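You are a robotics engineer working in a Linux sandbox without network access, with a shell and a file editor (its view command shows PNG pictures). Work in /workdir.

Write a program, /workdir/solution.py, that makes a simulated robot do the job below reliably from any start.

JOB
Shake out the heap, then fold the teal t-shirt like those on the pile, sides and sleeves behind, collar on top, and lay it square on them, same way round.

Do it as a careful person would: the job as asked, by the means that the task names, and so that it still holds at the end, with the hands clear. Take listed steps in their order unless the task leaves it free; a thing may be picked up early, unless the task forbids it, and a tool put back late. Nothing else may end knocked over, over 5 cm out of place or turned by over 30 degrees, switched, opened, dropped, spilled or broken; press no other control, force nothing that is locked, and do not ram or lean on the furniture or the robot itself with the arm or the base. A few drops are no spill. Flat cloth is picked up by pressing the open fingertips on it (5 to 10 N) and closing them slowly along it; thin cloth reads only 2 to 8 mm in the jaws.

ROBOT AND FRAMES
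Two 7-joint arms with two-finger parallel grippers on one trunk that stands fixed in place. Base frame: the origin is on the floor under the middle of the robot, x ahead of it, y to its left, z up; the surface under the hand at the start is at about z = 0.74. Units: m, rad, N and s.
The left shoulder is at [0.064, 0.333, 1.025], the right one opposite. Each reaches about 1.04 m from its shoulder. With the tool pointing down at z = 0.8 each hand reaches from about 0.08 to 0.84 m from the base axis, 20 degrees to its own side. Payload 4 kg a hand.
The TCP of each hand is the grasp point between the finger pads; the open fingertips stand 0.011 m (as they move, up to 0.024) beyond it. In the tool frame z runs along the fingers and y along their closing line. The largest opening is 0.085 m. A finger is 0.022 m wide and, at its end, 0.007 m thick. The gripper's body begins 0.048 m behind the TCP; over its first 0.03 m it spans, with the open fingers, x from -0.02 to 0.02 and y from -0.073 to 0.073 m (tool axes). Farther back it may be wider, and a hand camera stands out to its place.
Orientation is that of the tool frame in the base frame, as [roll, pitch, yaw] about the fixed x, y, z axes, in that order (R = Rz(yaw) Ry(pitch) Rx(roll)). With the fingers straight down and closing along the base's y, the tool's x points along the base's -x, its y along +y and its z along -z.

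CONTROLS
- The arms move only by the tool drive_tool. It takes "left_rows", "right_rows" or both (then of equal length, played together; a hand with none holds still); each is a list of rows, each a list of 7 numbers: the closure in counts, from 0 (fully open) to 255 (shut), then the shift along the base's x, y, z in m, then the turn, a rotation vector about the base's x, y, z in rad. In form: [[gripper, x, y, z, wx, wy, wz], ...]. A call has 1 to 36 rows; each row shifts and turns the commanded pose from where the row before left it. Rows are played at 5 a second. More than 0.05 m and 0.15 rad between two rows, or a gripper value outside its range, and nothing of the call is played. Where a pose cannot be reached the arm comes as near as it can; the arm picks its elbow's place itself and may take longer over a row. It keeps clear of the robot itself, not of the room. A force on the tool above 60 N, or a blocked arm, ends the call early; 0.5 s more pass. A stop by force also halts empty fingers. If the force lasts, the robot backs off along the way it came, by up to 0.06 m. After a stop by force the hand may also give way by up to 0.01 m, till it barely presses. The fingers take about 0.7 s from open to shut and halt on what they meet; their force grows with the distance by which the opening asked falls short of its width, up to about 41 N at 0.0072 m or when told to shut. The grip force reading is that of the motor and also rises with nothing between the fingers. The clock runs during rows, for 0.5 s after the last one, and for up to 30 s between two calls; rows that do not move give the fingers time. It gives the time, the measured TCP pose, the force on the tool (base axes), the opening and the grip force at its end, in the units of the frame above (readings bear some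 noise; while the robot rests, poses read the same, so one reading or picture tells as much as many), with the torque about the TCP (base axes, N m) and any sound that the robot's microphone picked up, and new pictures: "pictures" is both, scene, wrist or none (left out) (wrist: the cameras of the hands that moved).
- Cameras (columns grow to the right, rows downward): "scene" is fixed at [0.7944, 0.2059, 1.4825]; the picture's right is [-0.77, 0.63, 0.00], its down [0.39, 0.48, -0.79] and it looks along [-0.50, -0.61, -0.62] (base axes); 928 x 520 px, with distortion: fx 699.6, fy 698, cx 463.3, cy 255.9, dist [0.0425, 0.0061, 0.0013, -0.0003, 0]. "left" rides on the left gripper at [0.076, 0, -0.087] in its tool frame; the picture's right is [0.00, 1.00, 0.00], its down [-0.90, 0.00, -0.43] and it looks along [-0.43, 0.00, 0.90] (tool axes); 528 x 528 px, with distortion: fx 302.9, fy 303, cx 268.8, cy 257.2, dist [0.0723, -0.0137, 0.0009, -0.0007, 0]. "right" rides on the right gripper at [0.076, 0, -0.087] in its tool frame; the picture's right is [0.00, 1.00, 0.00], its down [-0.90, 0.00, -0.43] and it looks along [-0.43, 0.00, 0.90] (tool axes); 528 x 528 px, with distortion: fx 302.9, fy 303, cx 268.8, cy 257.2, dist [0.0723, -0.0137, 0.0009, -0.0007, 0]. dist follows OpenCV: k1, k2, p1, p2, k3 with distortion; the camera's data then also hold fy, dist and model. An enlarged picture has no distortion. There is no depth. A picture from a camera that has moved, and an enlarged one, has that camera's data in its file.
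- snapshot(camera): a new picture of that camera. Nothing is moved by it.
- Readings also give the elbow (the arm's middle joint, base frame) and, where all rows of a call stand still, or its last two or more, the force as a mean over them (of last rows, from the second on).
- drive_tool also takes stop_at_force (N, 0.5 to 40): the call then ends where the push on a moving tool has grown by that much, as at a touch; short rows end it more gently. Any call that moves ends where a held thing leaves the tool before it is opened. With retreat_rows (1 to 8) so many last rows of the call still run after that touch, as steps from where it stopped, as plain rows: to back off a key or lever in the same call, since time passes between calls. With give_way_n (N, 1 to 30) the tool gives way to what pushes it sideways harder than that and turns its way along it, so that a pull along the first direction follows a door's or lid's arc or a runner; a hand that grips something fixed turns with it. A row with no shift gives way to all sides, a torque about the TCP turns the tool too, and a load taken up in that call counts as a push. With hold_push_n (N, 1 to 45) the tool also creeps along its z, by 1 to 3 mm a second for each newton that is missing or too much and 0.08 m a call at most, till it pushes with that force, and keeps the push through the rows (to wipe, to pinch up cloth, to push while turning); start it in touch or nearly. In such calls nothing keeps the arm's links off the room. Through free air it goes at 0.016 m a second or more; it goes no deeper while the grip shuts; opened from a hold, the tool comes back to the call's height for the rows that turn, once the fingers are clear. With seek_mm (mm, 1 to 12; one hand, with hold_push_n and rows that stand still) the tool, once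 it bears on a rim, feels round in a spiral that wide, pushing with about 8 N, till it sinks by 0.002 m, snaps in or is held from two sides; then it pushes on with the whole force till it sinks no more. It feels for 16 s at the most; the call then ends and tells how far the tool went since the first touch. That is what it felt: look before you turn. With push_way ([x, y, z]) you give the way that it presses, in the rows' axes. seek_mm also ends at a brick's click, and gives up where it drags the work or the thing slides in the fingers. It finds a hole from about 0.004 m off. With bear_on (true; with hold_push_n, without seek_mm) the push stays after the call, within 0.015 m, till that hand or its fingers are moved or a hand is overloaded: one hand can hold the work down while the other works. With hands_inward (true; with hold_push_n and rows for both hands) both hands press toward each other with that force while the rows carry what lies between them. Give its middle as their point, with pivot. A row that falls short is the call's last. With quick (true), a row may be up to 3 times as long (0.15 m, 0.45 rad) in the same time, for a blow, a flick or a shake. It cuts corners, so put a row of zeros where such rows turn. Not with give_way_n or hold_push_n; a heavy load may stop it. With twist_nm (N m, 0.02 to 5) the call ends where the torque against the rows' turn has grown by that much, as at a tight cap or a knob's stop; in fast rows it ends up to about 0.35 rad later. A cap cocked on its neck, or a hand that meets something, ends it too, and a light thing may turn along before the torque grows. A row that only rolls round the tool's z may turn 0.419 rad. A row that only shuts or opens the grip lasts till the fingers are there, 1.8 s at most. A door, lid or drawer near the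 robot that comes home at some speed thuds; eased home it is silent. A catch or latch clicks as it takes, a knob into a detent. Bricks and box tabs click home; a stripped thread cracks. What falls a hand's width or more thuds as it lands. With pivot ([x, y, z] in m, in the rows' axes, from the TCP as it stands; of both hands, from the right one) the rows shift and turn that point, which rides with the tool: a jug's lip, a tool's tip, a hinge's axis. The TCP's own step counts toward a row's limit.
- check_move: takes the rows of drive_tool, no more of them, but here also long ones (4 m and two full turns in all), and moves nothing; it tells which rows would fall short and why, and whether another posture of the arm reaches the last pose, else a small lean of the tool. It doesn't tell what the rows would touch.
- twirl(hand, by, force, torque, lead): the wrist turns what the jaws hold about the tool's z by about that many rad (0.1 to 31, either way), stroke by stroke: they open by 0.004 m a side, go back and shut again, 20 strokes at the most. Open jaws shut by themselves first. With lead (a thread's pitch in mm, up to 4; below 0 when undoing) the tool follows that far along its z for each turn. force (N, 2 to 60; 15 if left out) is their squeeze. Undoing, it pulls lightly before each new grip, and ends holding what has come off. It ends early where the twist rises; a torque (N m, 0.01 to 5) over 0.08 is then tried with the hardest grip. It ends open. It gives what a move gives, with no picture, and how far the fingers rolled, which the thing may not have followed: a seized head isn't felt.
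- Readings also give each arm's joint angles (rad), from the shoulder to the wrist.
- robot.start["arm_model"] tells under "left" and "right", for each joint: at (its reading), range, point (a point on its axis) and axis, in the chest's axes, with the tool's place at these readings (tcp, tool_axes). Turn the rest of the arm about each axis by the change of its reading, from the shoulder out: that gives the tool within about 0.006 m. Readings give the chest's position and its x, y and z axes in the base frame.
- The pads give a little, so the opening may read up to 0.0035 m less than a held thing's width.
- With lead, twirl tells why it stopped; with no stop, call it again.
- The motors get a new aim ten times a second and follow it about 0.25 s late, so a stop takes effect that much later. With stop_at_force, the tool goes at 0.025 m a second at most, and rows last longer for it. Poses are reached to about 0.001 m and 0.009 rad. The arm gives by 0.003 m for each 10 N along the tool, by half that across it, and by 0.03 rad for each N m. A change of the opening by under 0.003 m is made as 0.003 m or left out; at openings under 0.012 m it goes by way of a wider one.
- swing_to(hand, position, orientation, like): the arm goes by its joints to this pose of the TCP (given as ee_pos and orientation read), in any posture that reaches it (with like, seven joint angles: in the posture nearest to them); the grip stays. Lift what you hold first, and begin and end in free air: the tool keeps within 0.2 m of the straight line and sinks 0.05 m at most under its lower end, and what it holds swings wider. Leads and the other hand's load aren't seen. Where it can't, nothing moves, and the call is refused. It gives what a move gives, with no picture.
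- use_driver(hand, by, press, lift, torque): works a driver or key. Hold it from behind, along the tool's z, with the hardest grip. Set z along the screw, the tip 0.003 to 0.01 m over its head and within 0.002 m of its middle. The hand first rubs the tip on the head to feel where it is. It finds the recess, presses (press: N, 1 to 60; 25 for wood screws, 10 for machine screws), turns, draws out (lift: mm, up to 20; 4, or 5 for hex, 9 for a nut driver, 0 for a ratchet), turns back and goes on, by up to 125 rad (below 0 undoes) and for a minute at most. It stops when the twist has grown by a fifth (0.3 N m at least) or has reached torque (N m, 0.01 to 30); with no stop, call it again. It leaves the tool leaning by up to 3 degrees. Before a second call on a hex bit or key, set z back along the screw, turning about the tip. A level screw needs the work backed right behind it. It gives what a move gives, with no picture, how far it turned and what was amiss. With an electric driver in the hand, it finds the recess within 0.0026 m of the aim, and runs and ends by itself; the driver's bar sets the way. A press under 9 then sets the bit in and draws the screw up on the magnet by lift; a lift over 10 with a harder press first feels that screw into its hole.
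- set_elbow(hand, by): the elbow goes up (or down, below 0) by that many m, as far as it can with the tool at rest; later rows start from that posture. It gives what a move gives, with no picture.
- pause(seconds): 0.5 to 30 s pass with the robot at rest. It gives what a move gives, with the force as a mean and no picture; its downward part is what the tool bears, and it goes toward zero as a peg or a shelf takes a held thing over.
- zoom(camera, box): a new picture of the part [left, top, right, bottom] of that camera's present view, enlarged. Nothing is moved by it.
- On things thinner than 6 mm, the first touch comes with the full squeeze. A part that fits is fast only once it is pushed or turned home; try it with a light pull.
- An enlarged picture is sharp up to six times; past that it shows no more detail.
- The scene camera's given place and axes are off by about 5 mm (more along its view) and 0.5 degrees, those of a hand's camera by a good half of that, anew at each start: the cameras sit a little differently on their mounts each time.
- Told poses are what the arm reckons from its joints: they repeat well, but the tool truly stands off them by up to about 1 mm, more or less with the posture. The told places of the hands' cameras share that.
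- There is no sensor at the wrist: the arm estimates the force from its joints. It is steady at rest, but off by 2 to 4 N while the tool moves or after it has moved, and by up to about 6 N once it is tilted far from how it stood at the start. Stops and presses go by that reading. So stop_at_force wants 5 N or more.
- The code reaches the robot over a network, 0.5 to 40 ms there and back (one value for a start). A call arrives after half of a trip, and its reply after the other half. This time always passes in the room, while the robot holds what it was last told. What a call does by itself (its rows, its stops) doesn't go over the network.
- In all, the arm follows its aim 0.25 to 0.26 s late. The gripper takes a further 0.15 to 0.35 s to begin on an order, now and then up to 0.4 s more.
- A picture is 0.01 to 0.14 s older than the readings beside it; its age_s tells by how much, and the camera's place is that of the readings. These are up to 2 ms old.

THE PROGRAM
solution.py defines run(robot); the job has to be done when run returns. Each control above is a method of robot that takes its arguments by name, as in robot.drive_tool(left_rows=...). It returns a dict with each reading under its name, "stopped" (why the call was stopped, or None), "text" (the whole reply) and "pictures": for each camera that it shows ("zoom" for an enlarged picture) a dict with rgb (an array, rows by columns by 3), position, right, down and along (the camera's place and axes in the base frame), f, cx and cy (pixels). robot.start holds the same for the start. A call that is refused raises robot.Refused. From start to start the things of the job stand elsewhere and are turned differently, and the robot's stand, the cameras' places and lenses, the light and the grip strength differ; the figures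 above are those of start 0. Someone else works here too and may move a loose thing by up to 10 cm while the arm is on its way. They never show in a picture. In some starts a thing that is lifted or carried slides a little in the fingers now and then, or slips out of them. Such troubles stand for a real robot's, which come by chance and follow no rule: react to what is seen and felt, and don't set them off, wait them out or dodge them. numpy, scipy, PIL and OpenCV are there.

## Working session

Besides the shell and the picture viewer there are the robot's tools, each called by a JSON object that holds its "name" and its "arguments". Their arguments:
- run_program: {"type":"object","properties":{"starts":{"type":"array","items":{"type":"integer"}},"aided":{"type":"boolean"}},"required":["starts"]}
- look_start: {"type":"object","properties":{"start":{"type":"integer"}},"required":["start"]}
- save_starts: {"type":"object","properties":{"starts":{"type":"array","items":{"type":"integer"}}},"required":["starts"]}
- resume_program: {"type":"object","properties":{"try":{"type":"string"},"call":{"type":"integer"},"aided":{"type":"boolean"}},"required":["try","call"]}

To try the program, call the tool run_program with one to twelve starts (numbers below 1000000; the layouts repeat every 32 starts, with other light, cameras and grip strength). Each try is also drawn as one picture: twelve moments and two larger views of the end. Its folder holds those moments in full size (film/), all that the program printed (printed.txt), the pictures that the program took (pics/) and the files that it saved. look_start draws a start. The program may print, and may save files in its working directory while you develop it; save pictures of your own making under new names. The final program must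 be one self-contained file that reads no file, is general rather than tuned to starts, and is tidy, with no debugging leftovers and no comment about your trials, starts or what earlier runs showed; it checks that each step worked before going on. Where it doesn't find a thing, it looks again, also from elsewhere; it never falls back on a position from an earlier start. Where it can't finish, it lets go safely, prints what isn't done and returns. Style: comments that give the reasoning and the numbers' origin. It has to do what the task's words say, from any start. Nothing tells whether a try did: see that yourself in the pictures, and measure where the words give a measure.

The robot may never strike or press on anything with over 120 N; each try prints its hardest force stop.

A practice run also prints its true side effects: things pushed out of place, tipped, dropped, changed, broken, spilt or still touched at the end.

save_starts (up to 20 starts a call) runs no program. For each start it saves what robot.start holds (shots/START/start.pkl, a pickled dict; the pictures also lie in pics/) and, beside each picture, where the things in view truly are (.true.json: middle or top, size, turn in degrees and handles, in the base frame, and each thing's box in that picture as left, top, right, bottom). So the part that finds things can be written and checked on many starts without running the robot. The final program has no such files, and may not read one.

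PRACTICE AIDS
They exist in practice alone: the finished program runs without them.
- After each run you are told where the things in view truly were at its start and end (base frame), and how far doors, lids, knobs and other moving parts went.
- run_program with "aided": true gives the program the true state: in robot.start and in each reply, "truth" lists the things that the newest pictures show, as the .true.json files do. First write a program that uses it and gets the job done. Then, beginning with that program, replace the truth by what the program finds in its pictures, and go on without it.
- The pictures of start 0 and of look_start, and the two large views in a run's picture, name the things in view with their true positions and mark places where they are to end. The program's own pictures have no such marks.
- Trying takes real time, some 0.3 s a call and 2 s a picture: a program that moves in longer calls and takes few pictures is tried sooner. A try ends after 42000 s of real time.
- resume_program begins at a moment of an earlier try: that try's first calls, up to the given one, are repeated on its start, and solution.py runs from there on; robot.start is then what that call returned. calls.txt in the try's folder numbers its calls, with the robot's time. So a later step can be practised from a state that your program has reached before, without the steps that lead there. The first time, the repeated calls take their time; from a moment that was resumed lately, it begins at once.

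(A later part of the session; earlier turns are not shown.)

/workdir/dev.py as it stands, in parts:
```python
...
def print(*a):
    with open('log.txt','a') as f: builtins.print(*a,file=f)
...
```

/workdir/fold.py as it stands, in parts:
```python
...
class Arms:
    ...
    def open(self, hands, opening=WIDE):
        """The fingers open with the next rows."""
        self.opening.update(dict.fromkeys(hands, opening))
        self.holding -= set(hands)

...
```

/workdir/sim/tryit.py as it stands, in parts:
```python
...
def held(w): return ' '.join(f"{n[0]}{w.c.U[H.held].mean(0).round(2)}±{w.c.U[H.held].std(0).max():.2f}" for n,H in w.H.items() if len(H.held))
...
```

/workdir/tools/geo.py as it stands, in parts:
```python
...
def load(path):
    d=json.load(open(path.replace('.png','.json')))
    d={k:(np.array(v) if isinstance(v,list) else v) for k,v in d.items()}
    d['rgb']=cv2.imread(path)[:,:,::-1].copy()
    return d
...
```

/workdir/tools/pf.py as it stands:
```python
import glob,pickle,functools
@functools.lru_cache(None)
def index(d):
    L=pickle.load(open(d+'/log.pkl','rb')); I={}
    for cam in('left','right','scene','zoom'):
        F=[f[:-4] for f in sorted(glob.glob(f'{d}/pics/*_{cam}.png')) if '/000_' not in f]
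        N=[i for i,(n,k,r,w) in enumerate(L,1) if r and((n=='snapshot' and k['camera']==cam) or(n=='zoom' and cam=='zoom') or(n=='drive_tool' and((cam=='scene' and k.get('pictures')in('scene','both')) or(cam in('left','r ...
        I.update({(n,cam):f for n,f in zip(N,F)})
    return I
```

```bash
cd /workdir/tools; python trails.py 016 2>&1 | cut -c1-220; cat t/i2.py t/g.py
```

```text
== 16_start103
 #25 r holds N~0.085 w6.8 drops H0:0.46 H1:0.58 S0:0.41 S1:0.19 N:0.08 | trail< l takes H1~0.046 H0~0.131 w4.8 behind 0.390 
 #35 l holds H1~0.021 w4.8 drops H0:0.30 H1:0.02 S0:0.54 S1:0.68 N:0.65 | trail< r takes S1~0.066 S0~0.153 w3.2 behind 0.293 
 #49  | take_s r takes S0~0.016 H0~0.240 w2.4 behind 0.565 
 #86  | grasp< r takes S0~0.020 N~0.309 w6.0 behind 0.679 
 #96 r holds S0~0.021 w4.8 drops H0:0.71 H1:0.48 S0:0.02 S1:0.63 N:0.31 | trail< l takes H0~0.016 S1~0.134 w3.6 behind 0.290 
 #110  | take_s r takes S1~0.017 H1~0.200 w2.0 behind 0.537 
== 16_start105
 #30 r holds N~0.088 w6.1 drops H0:0.46 H1:0.57 S0:0.41 S1:0.18 N:0.08 | trail< l takes H1~0.003 H0~0.114 w4.8 behind 0.371 
 #40 l holds H1~0.003 w4.5 drops H0:0.40 H1:0.00 S0:0.50 S1:0.71 N:0.65 | trail< r takes S1~0.036 N~0.118 w3.8 behind 0.307 
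 #54  | take_s r takes S0~0.010 H0~0.230 w3.5 behind 0.516 
== 16_start106
 #25 r holds N~0.096 w8.9 drops H0:0.44 H1:0.55 S0:0.42 S1:0.17 N:0.08 | trail< l takes H1~0.038 H0~0.077 w6.3 behind 0.327 
 #36 l holds H1~0.154 w4.8 drops H0:0.20 H1:0.15 S0:0.57 S1:0.59 N:0.60 | trail< r takes N~0.044 S1~0.106 w5.2 behind 0.233 
 #46 r holds N~0.044 w4.4 drops H0:0.69 H1:0.75 S0:0.42 S1:0.29 N:0.04 | trail< l takes H1~0.015 H0~0.118 w3.3 behind 0.343 
 #64  | take_s r takes H0~0.013 S0~0.258 w2.2 behind 0.328 
 #74 r holds H0~0.012 w2.2 drops H0:-0.00 H1:0.46 S0:0.81 S1:0.58 N:0.73 | trail< l takes S0~0.009 N~0.121 w4.1 behind 0.454 
 #92  | take_s r takes S1~0.020 H1~0.088 w3.7 behind 0.590 
 #102 r holds S1~0.022 w3.7 drops H0:0.53 H1:0.76 S0:0.69 S1:0.01 N:0.36 | trail< l takes H1~0.008 S0~0.123 w3.0 behind 0.301 
 #119  | take_s r takes H0~0.012 N~0.111 w5.2 behind 0.460 
 #131  | grasp< r takes S1~0.014 N~0.369 w3.7 behind 0.699 
== 16_start107
 #24 r holds N~0.111 w7.3 drops H0:0.46 H1:0.58 S0:0.42 S1:0.18 N:0.10 | trail< l takes H1~0.007 H0~0.116 w3.6 behind 0.377 
 #34 l holds H1~0.007 w2.0 drops H0:0.45 H1:0.00 S0:0.54 S1:0.78 N:0.69 | trail< r takes S1~0.011 N~0.247 w4.8 behind 0.447 
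 #48  | take_s r takes S0~0.021 H0~0.161 w4.8 behind 0.511 
 #85  | grasp< r takes S0~0.027 H1~0.366 w4.5 behind 0.593 
 #95 r holds S0~0.036 w3.9 drops H0:0.78 H1:0.54 S0:0.04 S1:0.70 N:0.38 | trail< l takes H0~0.021 S1~0.145 w3.1 behind 0.416 
 #109  | take_s r takes S1~0.024 H1~0.151 w4.5 behind 0.507 
== 16_start116
 #25 r holds N~0.085 w8.8 drops H0:0.43 H1:0.54 S0:0.41 S1:0.17 N:0.07 | trail< l takes H1~0.009 H0~0.148 w6.7 behind 0.381 
 #35 l holds H1~0.025 w2.5 drops H0:0.40 H1:0.02 S0:0.60 S1:0.76 N:0.75 | trail< r takes N~0.015 S1~0.137 w3.5 behind 0.438 
 #53  | take_s r takes H0~0.134 S0~0.163 w2.5 behind 0.332 
 #65 r holds H0~0.830 w0.8 drops H0:0.83 H1:0.82 S0:0.85 S1:0.85 N:0.84 | trail< l takes H0~0.176 H1~0.208 w5.3 behind 0.614 
 #83  | take_s r takes S1~0.015 H0~0.089 w5.3 behind 0.342 
 #93 r holds S1~0.022 w4.5 drops H0:0.55 H1:0.77 S0:0.71 S1:0.02 N:0.39 | trail< l takes H1~0.009 S0~0.225 w6.0 behind 0.411 
 #107  | take_s r takes S0~0.016 H0~0.148 w3.2 behind 0.471 
== 16_start120
 #28 r holds N~0.101 w8.3 drops H0:0.44 H1:0.55 S0:0.42 S1:0.18 N:0.08 | trail< l takes H1~0.008 H0~0.137 w6.0 behind 0.363 
 #38 l holds H1~0.143 w2.4 drops H0:0.28 H1:0.14 S0:0.60 S1:0.65 N:0.63 | trail< r takes S1~0.014 S0~0.078 w4.1 behind 0.272 
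 #53  | take_s r takes S0~0.015 H0~0.275 w4.4 behind 0.560 
 #72  | grasp< r takes S0~0.003 N~0.345 w4.1 behind 0.662 
 #82 r holds S0~0.003 w3.6 drops H0:0.70 H1:0.48 S0:-0.00 S1:0.65 N:0.33 | trail< l takes H0~0.046 H1~0.106 w4.1 behind 0.264 
 #100  | take_s r takes S1~0.120 N~0.241 w4.8 behind 0.349 
 #110 r holds S1~0.096 w3.2 drops H0:0.59 H1:0.76 S0:0.60 S1:0.08 N:0.23 | trail< l takes H1~0.005 S0~0.196 w3.6 behind 0.403 
 #124  | take_s r takes S0~0.015 H0~0.098 w4.4 behind 0.517 
== 16_start123
 #25 r holds N~0.100 w6.0 drops H0:0.46 H1:0.59 S0:0.42 S1:0.18 N:0.09 | trail< l takes H1~0.016 H0~0.141 w4.3 behind 0.398 
 #35 l holds H1~0.016 w4.1 drops H0:0.29 H1:0.02 S0:0.54 S1:0.68 N:0.65 | trail< r takes S0~0.074 N~0.090 w4.1 behind 0.260 
 #45 r holds S1~0.116 w4.1 drops H0:0.53 H1:0.68 S0:0.50 S1:0.10 N:0.14 | trail< l takes H1~0.041 H0~0.143 w3.6 behind 0.241 
 #55 l holds H1~0.175 w2.4 drops H0:0.21 H1:0.17 S0:0.60 S1:0.63 N:0.64 | trail< r takes S1~0.005 S0~0.071 w4.8 behind 0.307 
 #69  | take_s r takes S0~0.020 H0~0.377 w4.1 behind 0.580 
 #88  | grasp< r takes S0~0.016 N~0.343 w4.1 behind 0.679 
 #99 r holds S0~0.016 w4.1 drops H0:0.76 H1:0.52 S0:0.02 S1:0.66 N:0.31 | trail< l takes H0~0.011 H1~0.122 w3.6 behind 0.281 
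 #113  | take_s r takes S1~0.019 H1~0.225 w3.6 behind 0.533 
== 16_start127
 #31 r holds N~0.101 w8.1 drops H0:0.44 H1:0.55 S0:0.41 S1:0.18 N:0.09 | trail< l takes H1~0.029 H0~0.105 w4.4 behind 0.318 
 #41 l holds H0~0.199 w1.6 drops H0:0.19 H1:0.28 S0:0.70 S1:0.64 N:0.79 | trail< r takes N~0.013 S0~0.124 w3.2 behind 0.445 
 #59  | take_s r takes H1~0.167 H0~0.235 w3.2 behind 0.247 
 #69 r holds H1~0.195 w3.2 drops H0:0.24 H1:0.19 S0:0.63 S1:0.67 N:0.67 | trail< l takes S1~0.105 N~0.146 w4.0 behind 0.363 
 #87  | take_s r takes S0~0.007 H0~0.344 w4.4 behind 0.403 
 #97 r holds S0~0.008 w3.6 drops H0:0.80 H1:0.57 S0:-0.00 S1:0.71 N:0.37 | trail< l takes H0~0.004 S1~0.201 w2.9 behind 0.445 
 #112  | take_s r takes S1~0.013 H1~0.181 w2.9 behind 0.527 
== 016_start96
 #25 r holds N~0.099 w6.4 drops H0:0.46 H1:0.57 S0:0.41 S1:0.18 N:0.09 | trail< l takes H1~0.034 H0~0.123 w3.2 behind 0.387 
 #35 l holds H1~0.040 w2.9 drops H0:0.34 H1:0.01 S0:0.52 S1:0.68 N:0.63 | trail< r takes S1~0.016 N~0.096 w5.1 behind 0.267 
 #49  | take_s r takes S0~0.010 H0~0.217 w3.5 behind 0.540 
== 016_start97
 #24 r holds N~0.104 w8.3 drops H0:0.43 H1:0.58 S0:0.41 S1:0.15 N:0.09 | trail< l takes H1~0.003 H0~0.200 w3.8 behind 0.446 
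 #34 l holds H1~0.007 w1.9 drops H0:0.46 H1:0.01 S0:0.58 S1:0.80 N:0.72 | trail< r takes S1~0.015 N~0.188 w4.5 behind 0.507 
 #48  | take_s r takes S0~0.013 H0~0.162 w3.2 behind 0.511 
== 016_start98
 #25 r holds N~0.102 w8.6 drops H0:0.42 H1:0.52 S0:0.40 S1:0.17 N:0.08 | trail< l takes H1~0.079 H0~0.101 w5.0 behind 0.325 
 #35 l holds H1~0.155 w4.7 drops H0:0.24 H1:0.14 S0:0.60 S1:0.64 N:0.64 | trail< r takes S1~0.016 S0~0.026 w4.0 behind 0.260 
 #45 r holds S1~0.012 w3.6 drops H0:0.53 H1:0.75 S0:0.70 S1:0.01 N:0.36 | trail< l takes H1~0.036 S0~0.218 w2.5 behind 0.381 
 #59  | take_s r takes S0~0.030 H0~0.213 w3.6 behind 0.528 
 #96  | grasp< r takes S1~0.016 H0~0.266 w3.6 behind 0.543 
 #106 r holds S1~0.020 w2.2 drops H0:0.57 H1:0.80 S0:0.72 S1:0.02 N:0.40 | trail< l takes H1~0.004 S0~0.243 w2.2 behind 0.504 
 #120  | take_s r takes S0~0.015 H0~0.151 w2.5 behind 0.542 
== 016_start99
 #25 r holds N~0.098 w7.3 drops H0:0.45 H1:0.57 S0:0.42 S1:0.18 N:0.09 | trail< l takes H1~0.014 S0~0.044 w2.6 behind 0.325 
 #35 l holds H1~0.010 w2.6 drops H0:0.47 H1:0.01 S0:0.57 S1:0.81 N:0.72 | trail< r takes S1~0.013 N~0.140 w4.0 behind 0.445 
 #49  | take_s r takes S0~0.016 H0~0.145 w2.6 behind 0.528 
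import sys; sys.path.insert(0,'/workdir/tools')
from replay import *
from fold import *
ims=[]
for name in sys.argv[2:]:
    R=Run(name)
    for n,x in enumerate(R.L,1):
        if x[0]=='snapshot' and x[2] and 'photo<take_sleeve' in x[3]:
            p=picture(R.d,n,'right'); im=p['rgb'][...,::-1][:430].copy(); im=np.clip(im*1.3,0,255).astype(np.uint8)
            T=R.truth(n)
            for q,nm in zip(T['own_corners']+[T['neck']],['H0','H1','S0','S1','N']):
                u,v=project(p,np.array([q])); c=(int(u[0]),int(v[0])); cv2.circle(im,c,3,(0,0,255),-1); cv2.putText(im,nm,c,0,.5,(0,255,255),1)
            im=cv2.resize(im,None,fx=.72,fy=.72,interpolation=cv2.INTER_AREA)
            cv2.putText(im,f'{R.n}:{n}',(3,14),0,.5,(0,0,255),1); ims.append(im)
sheet(ims,int(sys.argv[1]))
import sys; sys.path.insert(0,'/workdir/tools')
from replay import *
from fold import *
ims=[]
for a in sys.argv[2:]:
    name,calls=a.split(':'); R=Run(name)
    for n in map(int,calls.split(',')):
        p=picture(R.d,n,'scene'); im=p['rgb'][...,::-1].copy(); im=cv2.resize(im,None,fx=.62,fy=.62,interpolation=cv2.INTER_AREA)
        cv2.putText(im,f'{R.n}:{n}',(3,14),0,.5,(0,0,255),1); ims.append(im)
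sheet(ims,int(sys.argv[1]))
```

```bash
cd /workdir/tools/t; python i2.py 5 017_start132 017_start136 017_start140 017_start133 2>&1 | tail -3; cp /workdir/v/a.png /workdir/v/a1.png; python i2.py 5 017_start141 017_start142 017_start145 017_start147 2>&1 | tail -3; cp /workdir/v/a.png /workdir/v/a2.png; cat ../replay.py; cat ../tipsheet.py
```

```text
import sys,pickle,json,glob,cv2,numpy as np,os
sys.path.insert(0,'/workdir')
import fold
from pf import index
def picture(d,n,cam):
    f=index(d)[n,cam]; j=json.load(open(f+'.json')); j['rgb']=cv2.imread(f+'.png')[...,::-1].copy()
    for k in('position','right','down','along'): j[k]=np.array(j[k])
    if 'f' not in j: j['f']=j['fx']
    return j
class Run:
    def __init__(s,name):
        s.d='/workdir/runs/'+name; s.L=pickle.load(open(s.d+'/log.pkl','rb')); s.n=int(name.split('start')[-1].split('_')[0]); s.name=name
        s.st=pickle.load(open(f'/workdir/shots/{s.n%32}/start.pkl','rb'))
    def arms(s,n):
        class R: start=s.st
        A=fold.Arms(R)
        for x in s.L[:n]:
            if x[2]: A.state.update(x[2])
        return A
    def photo(s,n):
        cam=s.L[n-1][1]['camera']; return s.arms(n).photo(cam,picture(s.d,n,cam))
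    def truth(s,n):
        for x in s.L[:n][::-1]:
            for t in (x[2] or {}).get('truth',[]):
                if t['name']=='teal t-shirt': return t
    def looks(s): return [i for i,x in enumerate(s.L[:-1],1) if 'take_photos' in x[3] and x[1].get('camera')=='left']
def px(p): return (int((fold.ORIGIN[1]+599*fold.CELL-p[1])/fold.CELL),int((fold.ORIGIN[0]+399*fold.CELL-p[0])/fold.CELL))
def image(view):
    im=np.clip(view.rgb,0,255).astype(np.uint8)[...,::-1]*view.known[...,None]; return np.ascontiguousarray(im[::-1,::-1])
def sheet(ims,per):
    ims=ims+[0*ims[0]]*(-len(ims)%per)
    if os.path.exists('/workdir/v/a.png'): os.remove('/workdir/v/a.png')
    cv2.imwrite('/workdir/v/a.png',np.vstack([np.hstack(ims[i:i+per]) for i in range(0,len(ims),per)]))
def job(R,n):
    """a Job as it stood after call n"""
    class B: start=R.st
    J=fold.Job(B); J.arms=R.arms(n); J.pile=None
    for k in R.looks():
        if J.pile is None: J.photos=[R.photo(k),R.photo(k+1)]; J.pile=fold.find_pile(J.photos,None)
    w=fold.find_wall(J.photos[1],J.pile); J.wall=J.pile[1]-.66 if w is None else w; J.right=max(J.wall,J.pile[1]-.7); J.near=max(.26,J.pile[0]-.17)
    return J
def outline(im,pose,O,c=(0,0,255)): cv2.polylines(im,[np.array([px(q) for q in fold.placed(pose,O)])],True,c,1)
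# usage: tipsheet.py per size run:calls ... : wrist photos with true corners and next pinch
from replay import *
per,size=int(sys.argv[1]),int(sys.argv[2]); ims=[]
for a in sys.argv[3:]:
    name,calls=a.split(':'); R=Run(name)
    for n in map(int,calls.split(',')):
        while R.L[n-1][0]!='snapshot': n-=1
        pic=R.photo(n).picture; im=pic['rgb'][...,::-1].copy(); T=R.truth(n); im=cv2.resize(im,None,fx=2,fy=2,interpolation=cv2.INTER_CUBIC); im=np.clip(im*1.3,0,255).astype(np.uint8)
        P=lambda p:tuple(int(2*x[0]) for x in fold.project(pic,np.array([p],float))); c0=(528,300)
        for p,c,t in zip(T['own_corners']+[T['neck']],[(0,0,255)]*2+[(255,0,0)]*2+[(255,255,255)],['H0','H1','S0','S1','N']):
            if p[2]<1: cv2.circle(im,P(p),4,c,-1); cv2.putText(im,t,P(p),0,.6,c,1)
        for x in R.L[n:n+4]:
            if x[3].startswith('still<pinch') and x[2]:
                for h in fold.HANDS:
                    if h+'_rows' in x[1]:
                        p=np.array(x[2][h+'_ee_pos']); y=fold.Rotation.from_euler('xyz',x[2][h+'_orientation']).as_matrix(); p=p+.022*y[:,2]; w=x[2][h+'_width']/2
                        cv2.line(im,P(p-w*y[:,1]),P(p+w*y[:,1]),(0,255,0),1); c0=P(p)
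                break
        im=cv2.getRectSubPix(im,(300,300),(c0[0],c0[1]-50)); im=cv2.resize(im,(size,size),interpolation=cv2.INTER_AREA)
        cv2.putText(im,f'{R.n}:{n}',(3,14),0,.5,(0,0,255),1); ims.append(im)
sheet(ims,per)
```

View /workdir/v/a1.png

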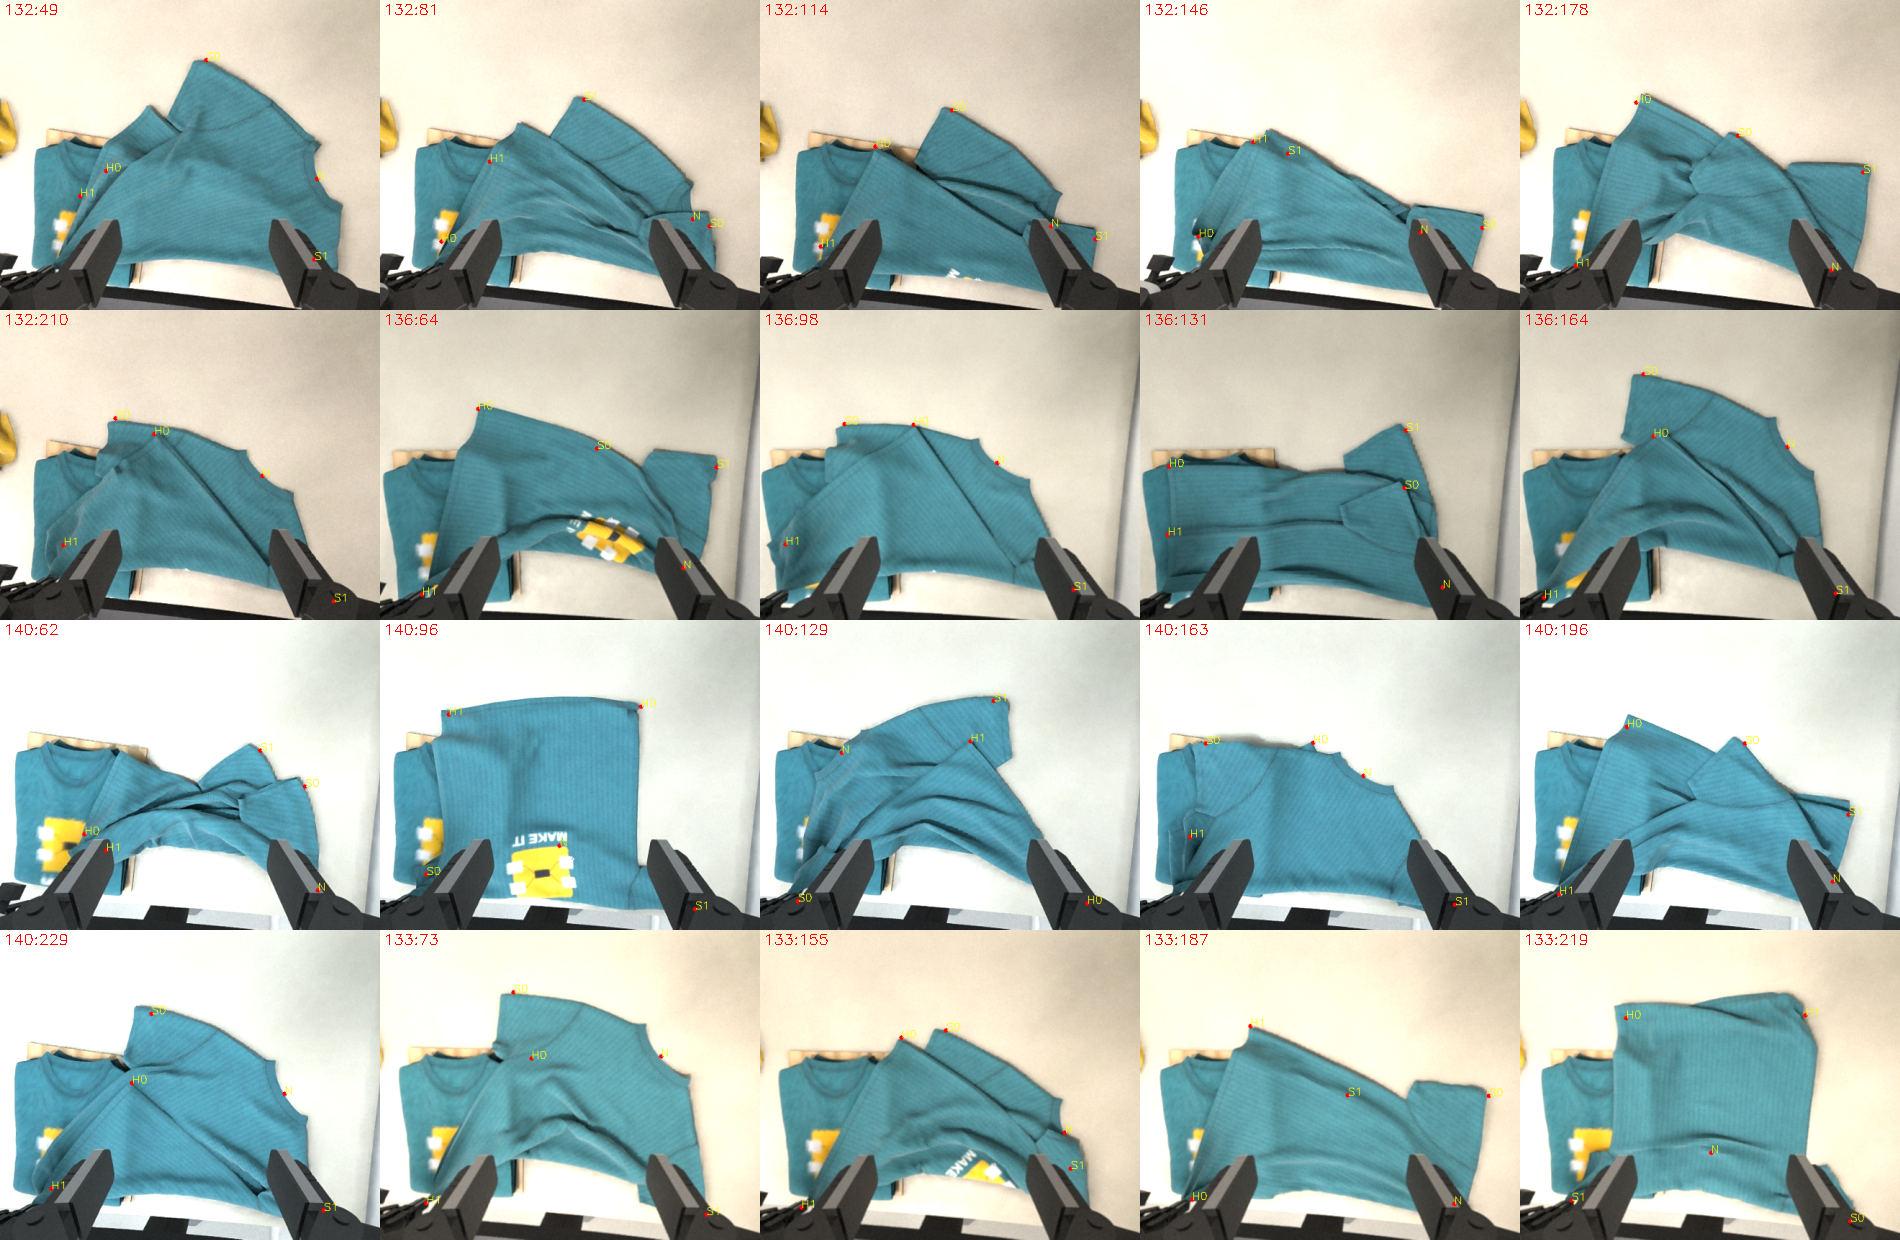

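View /workdir/v/a2.png

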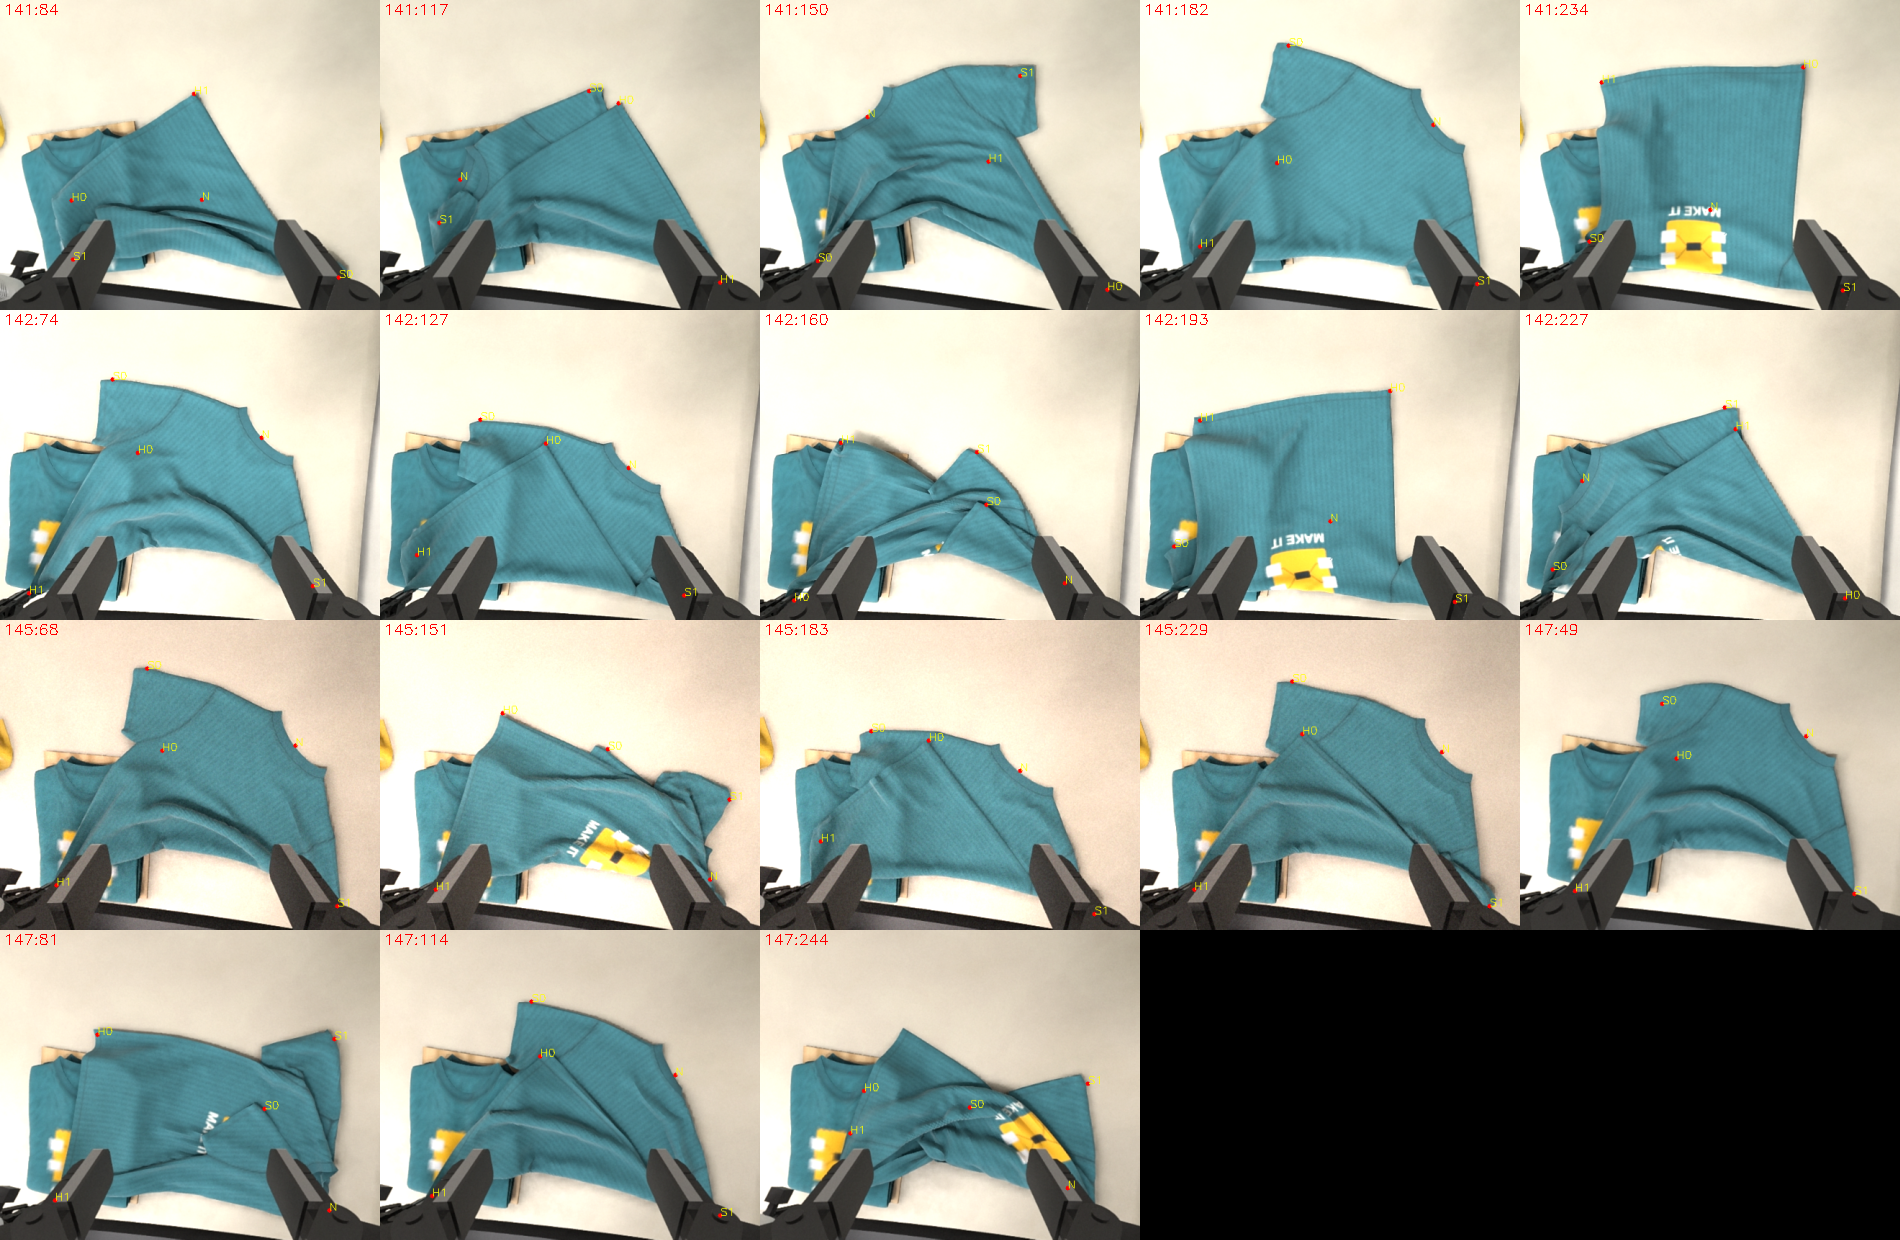

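```bash
cd /workdir/tools; python tipsheet.py 7 270 017_start132:198 017_start133:48,61 017_start134:190 017_start136:86,152 017_start140:84,151,217 017_start141:72,170,222 017_start142:62,115,181,248 017_start143:71,126,180 017_start145:56,171,217 017_start147:102,264 017_start149:98,164 017_start150:52,204 2>&1 | tail -3
```

```text
(no output)
```

View /workdir/v/a.png

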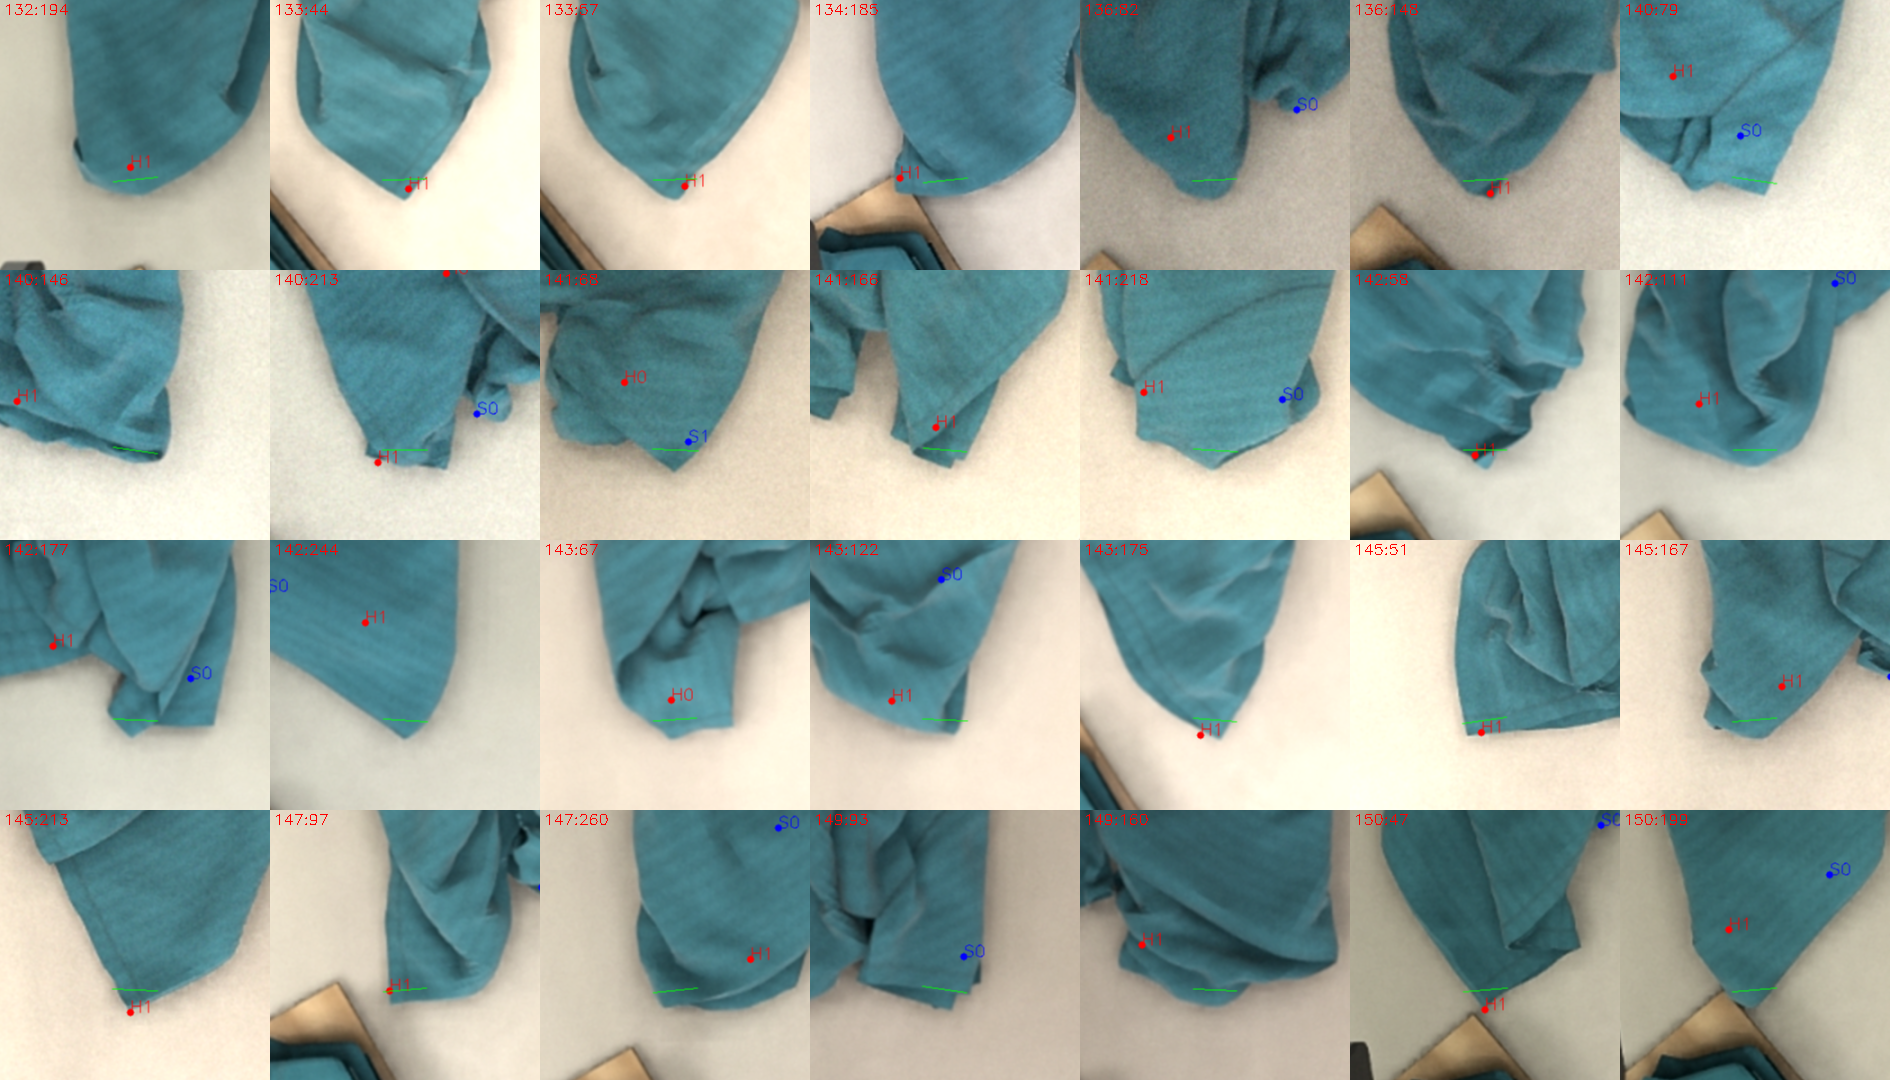

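```bash
cd /workdir/tools/t; cat > td.py <<'E'
import sys,pickle,numpy as np,glob
from scipy.spatial.transform import Rotation as Rot
N=['H0','H1','S0','S1','N']
def tip(r,h): return np.array(r[h+'_ee_pos'])+Rot.from_euler('xyz',r[h+'_orientation']).apply([0,0,.022])
def tr(r):
    for t in r.get('truth',[]):
        if t['name']=='teal t-shirt' and 'own_corners' in t: return np.array(t['own_corners']+[t['neck']])
only=sys.argv[2] if len(sys.argv)>2 else 'S'
for d in sorted(glob.glob('/workdir/runs/'+sys.argv[1]+'_*')):
    L=pickle.load(open(d+'/log.pkl','rb'))
    for i,(n,k,r,w) in enumerate(L):
        if r and 'shake<trail' in w and 'shake' not in L[i+1][3] if i+1<len(L) else 0:
            h=[h for h in('left','right') if h+'_rows' in k][0]; T=tr(r)
            if T is None: continue
            p=tip(r,h); D=np.linalg.norm(T-p,axis=1); held=N[D.argmin()]
            if held[0] not in only or D.min()>.05: continue
            low=T[:,2].argmin(); a=np.radians(27 if h=='left' else -44); way=np.array([np.cos(a),np.sin(a)]); side=np.array([-way[1],way[0]])
            s=f'{d[-3:]}#{i+1} {h[0]} {held}>{N[low]} '
            j=i
            while 'shake' in L[j][3]: j-=1
            while j<len(L) and L[j][0]!='snapshot':
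                T=tr(L[j][2]); q=tip(L[j][2],h)
                if T is not None:
                    f=lambda v:'%4d'%round(1000*v)
                    s+=('|' if j!=i else '#')+f"h{f((q-p)[:2]@way)} t{f((T[low]-p)[:2]@way)},{f((T[low]-p)[:2]@side)},{f(T[low,2]-.74)}"
                j+=1
            print(s)
E
python td.py 017; echo; python td.py 016; grep -n "trail" /workdir/runs/017_start140/log.txt | sed -n 1,16p | cut -c1-120
```

```text
46:#15 drive_tool[5] move<trail<shake_out t=31.3 wall=404(+142) stop=None
50:#16 drive_tool[5] move<trail<shake_out t=33.2 wall=500(+96) stop=None
53:#17 drive_tool[5] move<shake<trail<shake_out t=35.6 wall=615(+115) stop=None
56:#18 drive_tool[5] move<shake<trail<shake_out t=37.1 wall=691(+76) stop=None
59:#19 drive_tool[6] move<trail<shake_out t=39.0 wall=787(+96) stop=None
63:#20 drive_tool[6] move<trail<shake_out t=41.7 wall=967(+180) stop=None
67:#21 drive_tool[5] move<trail<shake_out t=44.0 wall=1198(+231) stop=None
71:#22 snapshot[0] photo<take_tip<trail<shake_out t=None wall=1201(+3) stop=None
73:#23 drive_tool[6] move<pinch<pinch<take_tip<trail<shake_out t=46.6 wall=1329(+128) stop=None
77:#24 drive_tool[4] still<pinch<pinch<take_tip<trail<shake_out t=47.9 wall=1405(+76) stop=None
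81:#25 drive_tool[4] close<pinch<pinch<take_tip<trail<shake_out t=49.2 wall=1496(+92) stop=None
85:#26 drive_tool[4] close<shut<pinch<pinch<take_tip<trail<shake_out t=51.0 wall=1612(+116) stop=None
90:#27 drive_tool[6] move<trail<shake_out t=52.8 wall=1711(+99) stop=None
94:#28 drive_tool[6] move<trail<shake_out t=54.6 wall=1786(+75) stop=None
97:#29 drive_tool[6] move<shake<trail<shake_out t=56.6 wall=1860(+74) stop=None
100:#30 drive_tool[5] move<trail<shake_out t=58.9 wall=1943(+83) stop=None
```

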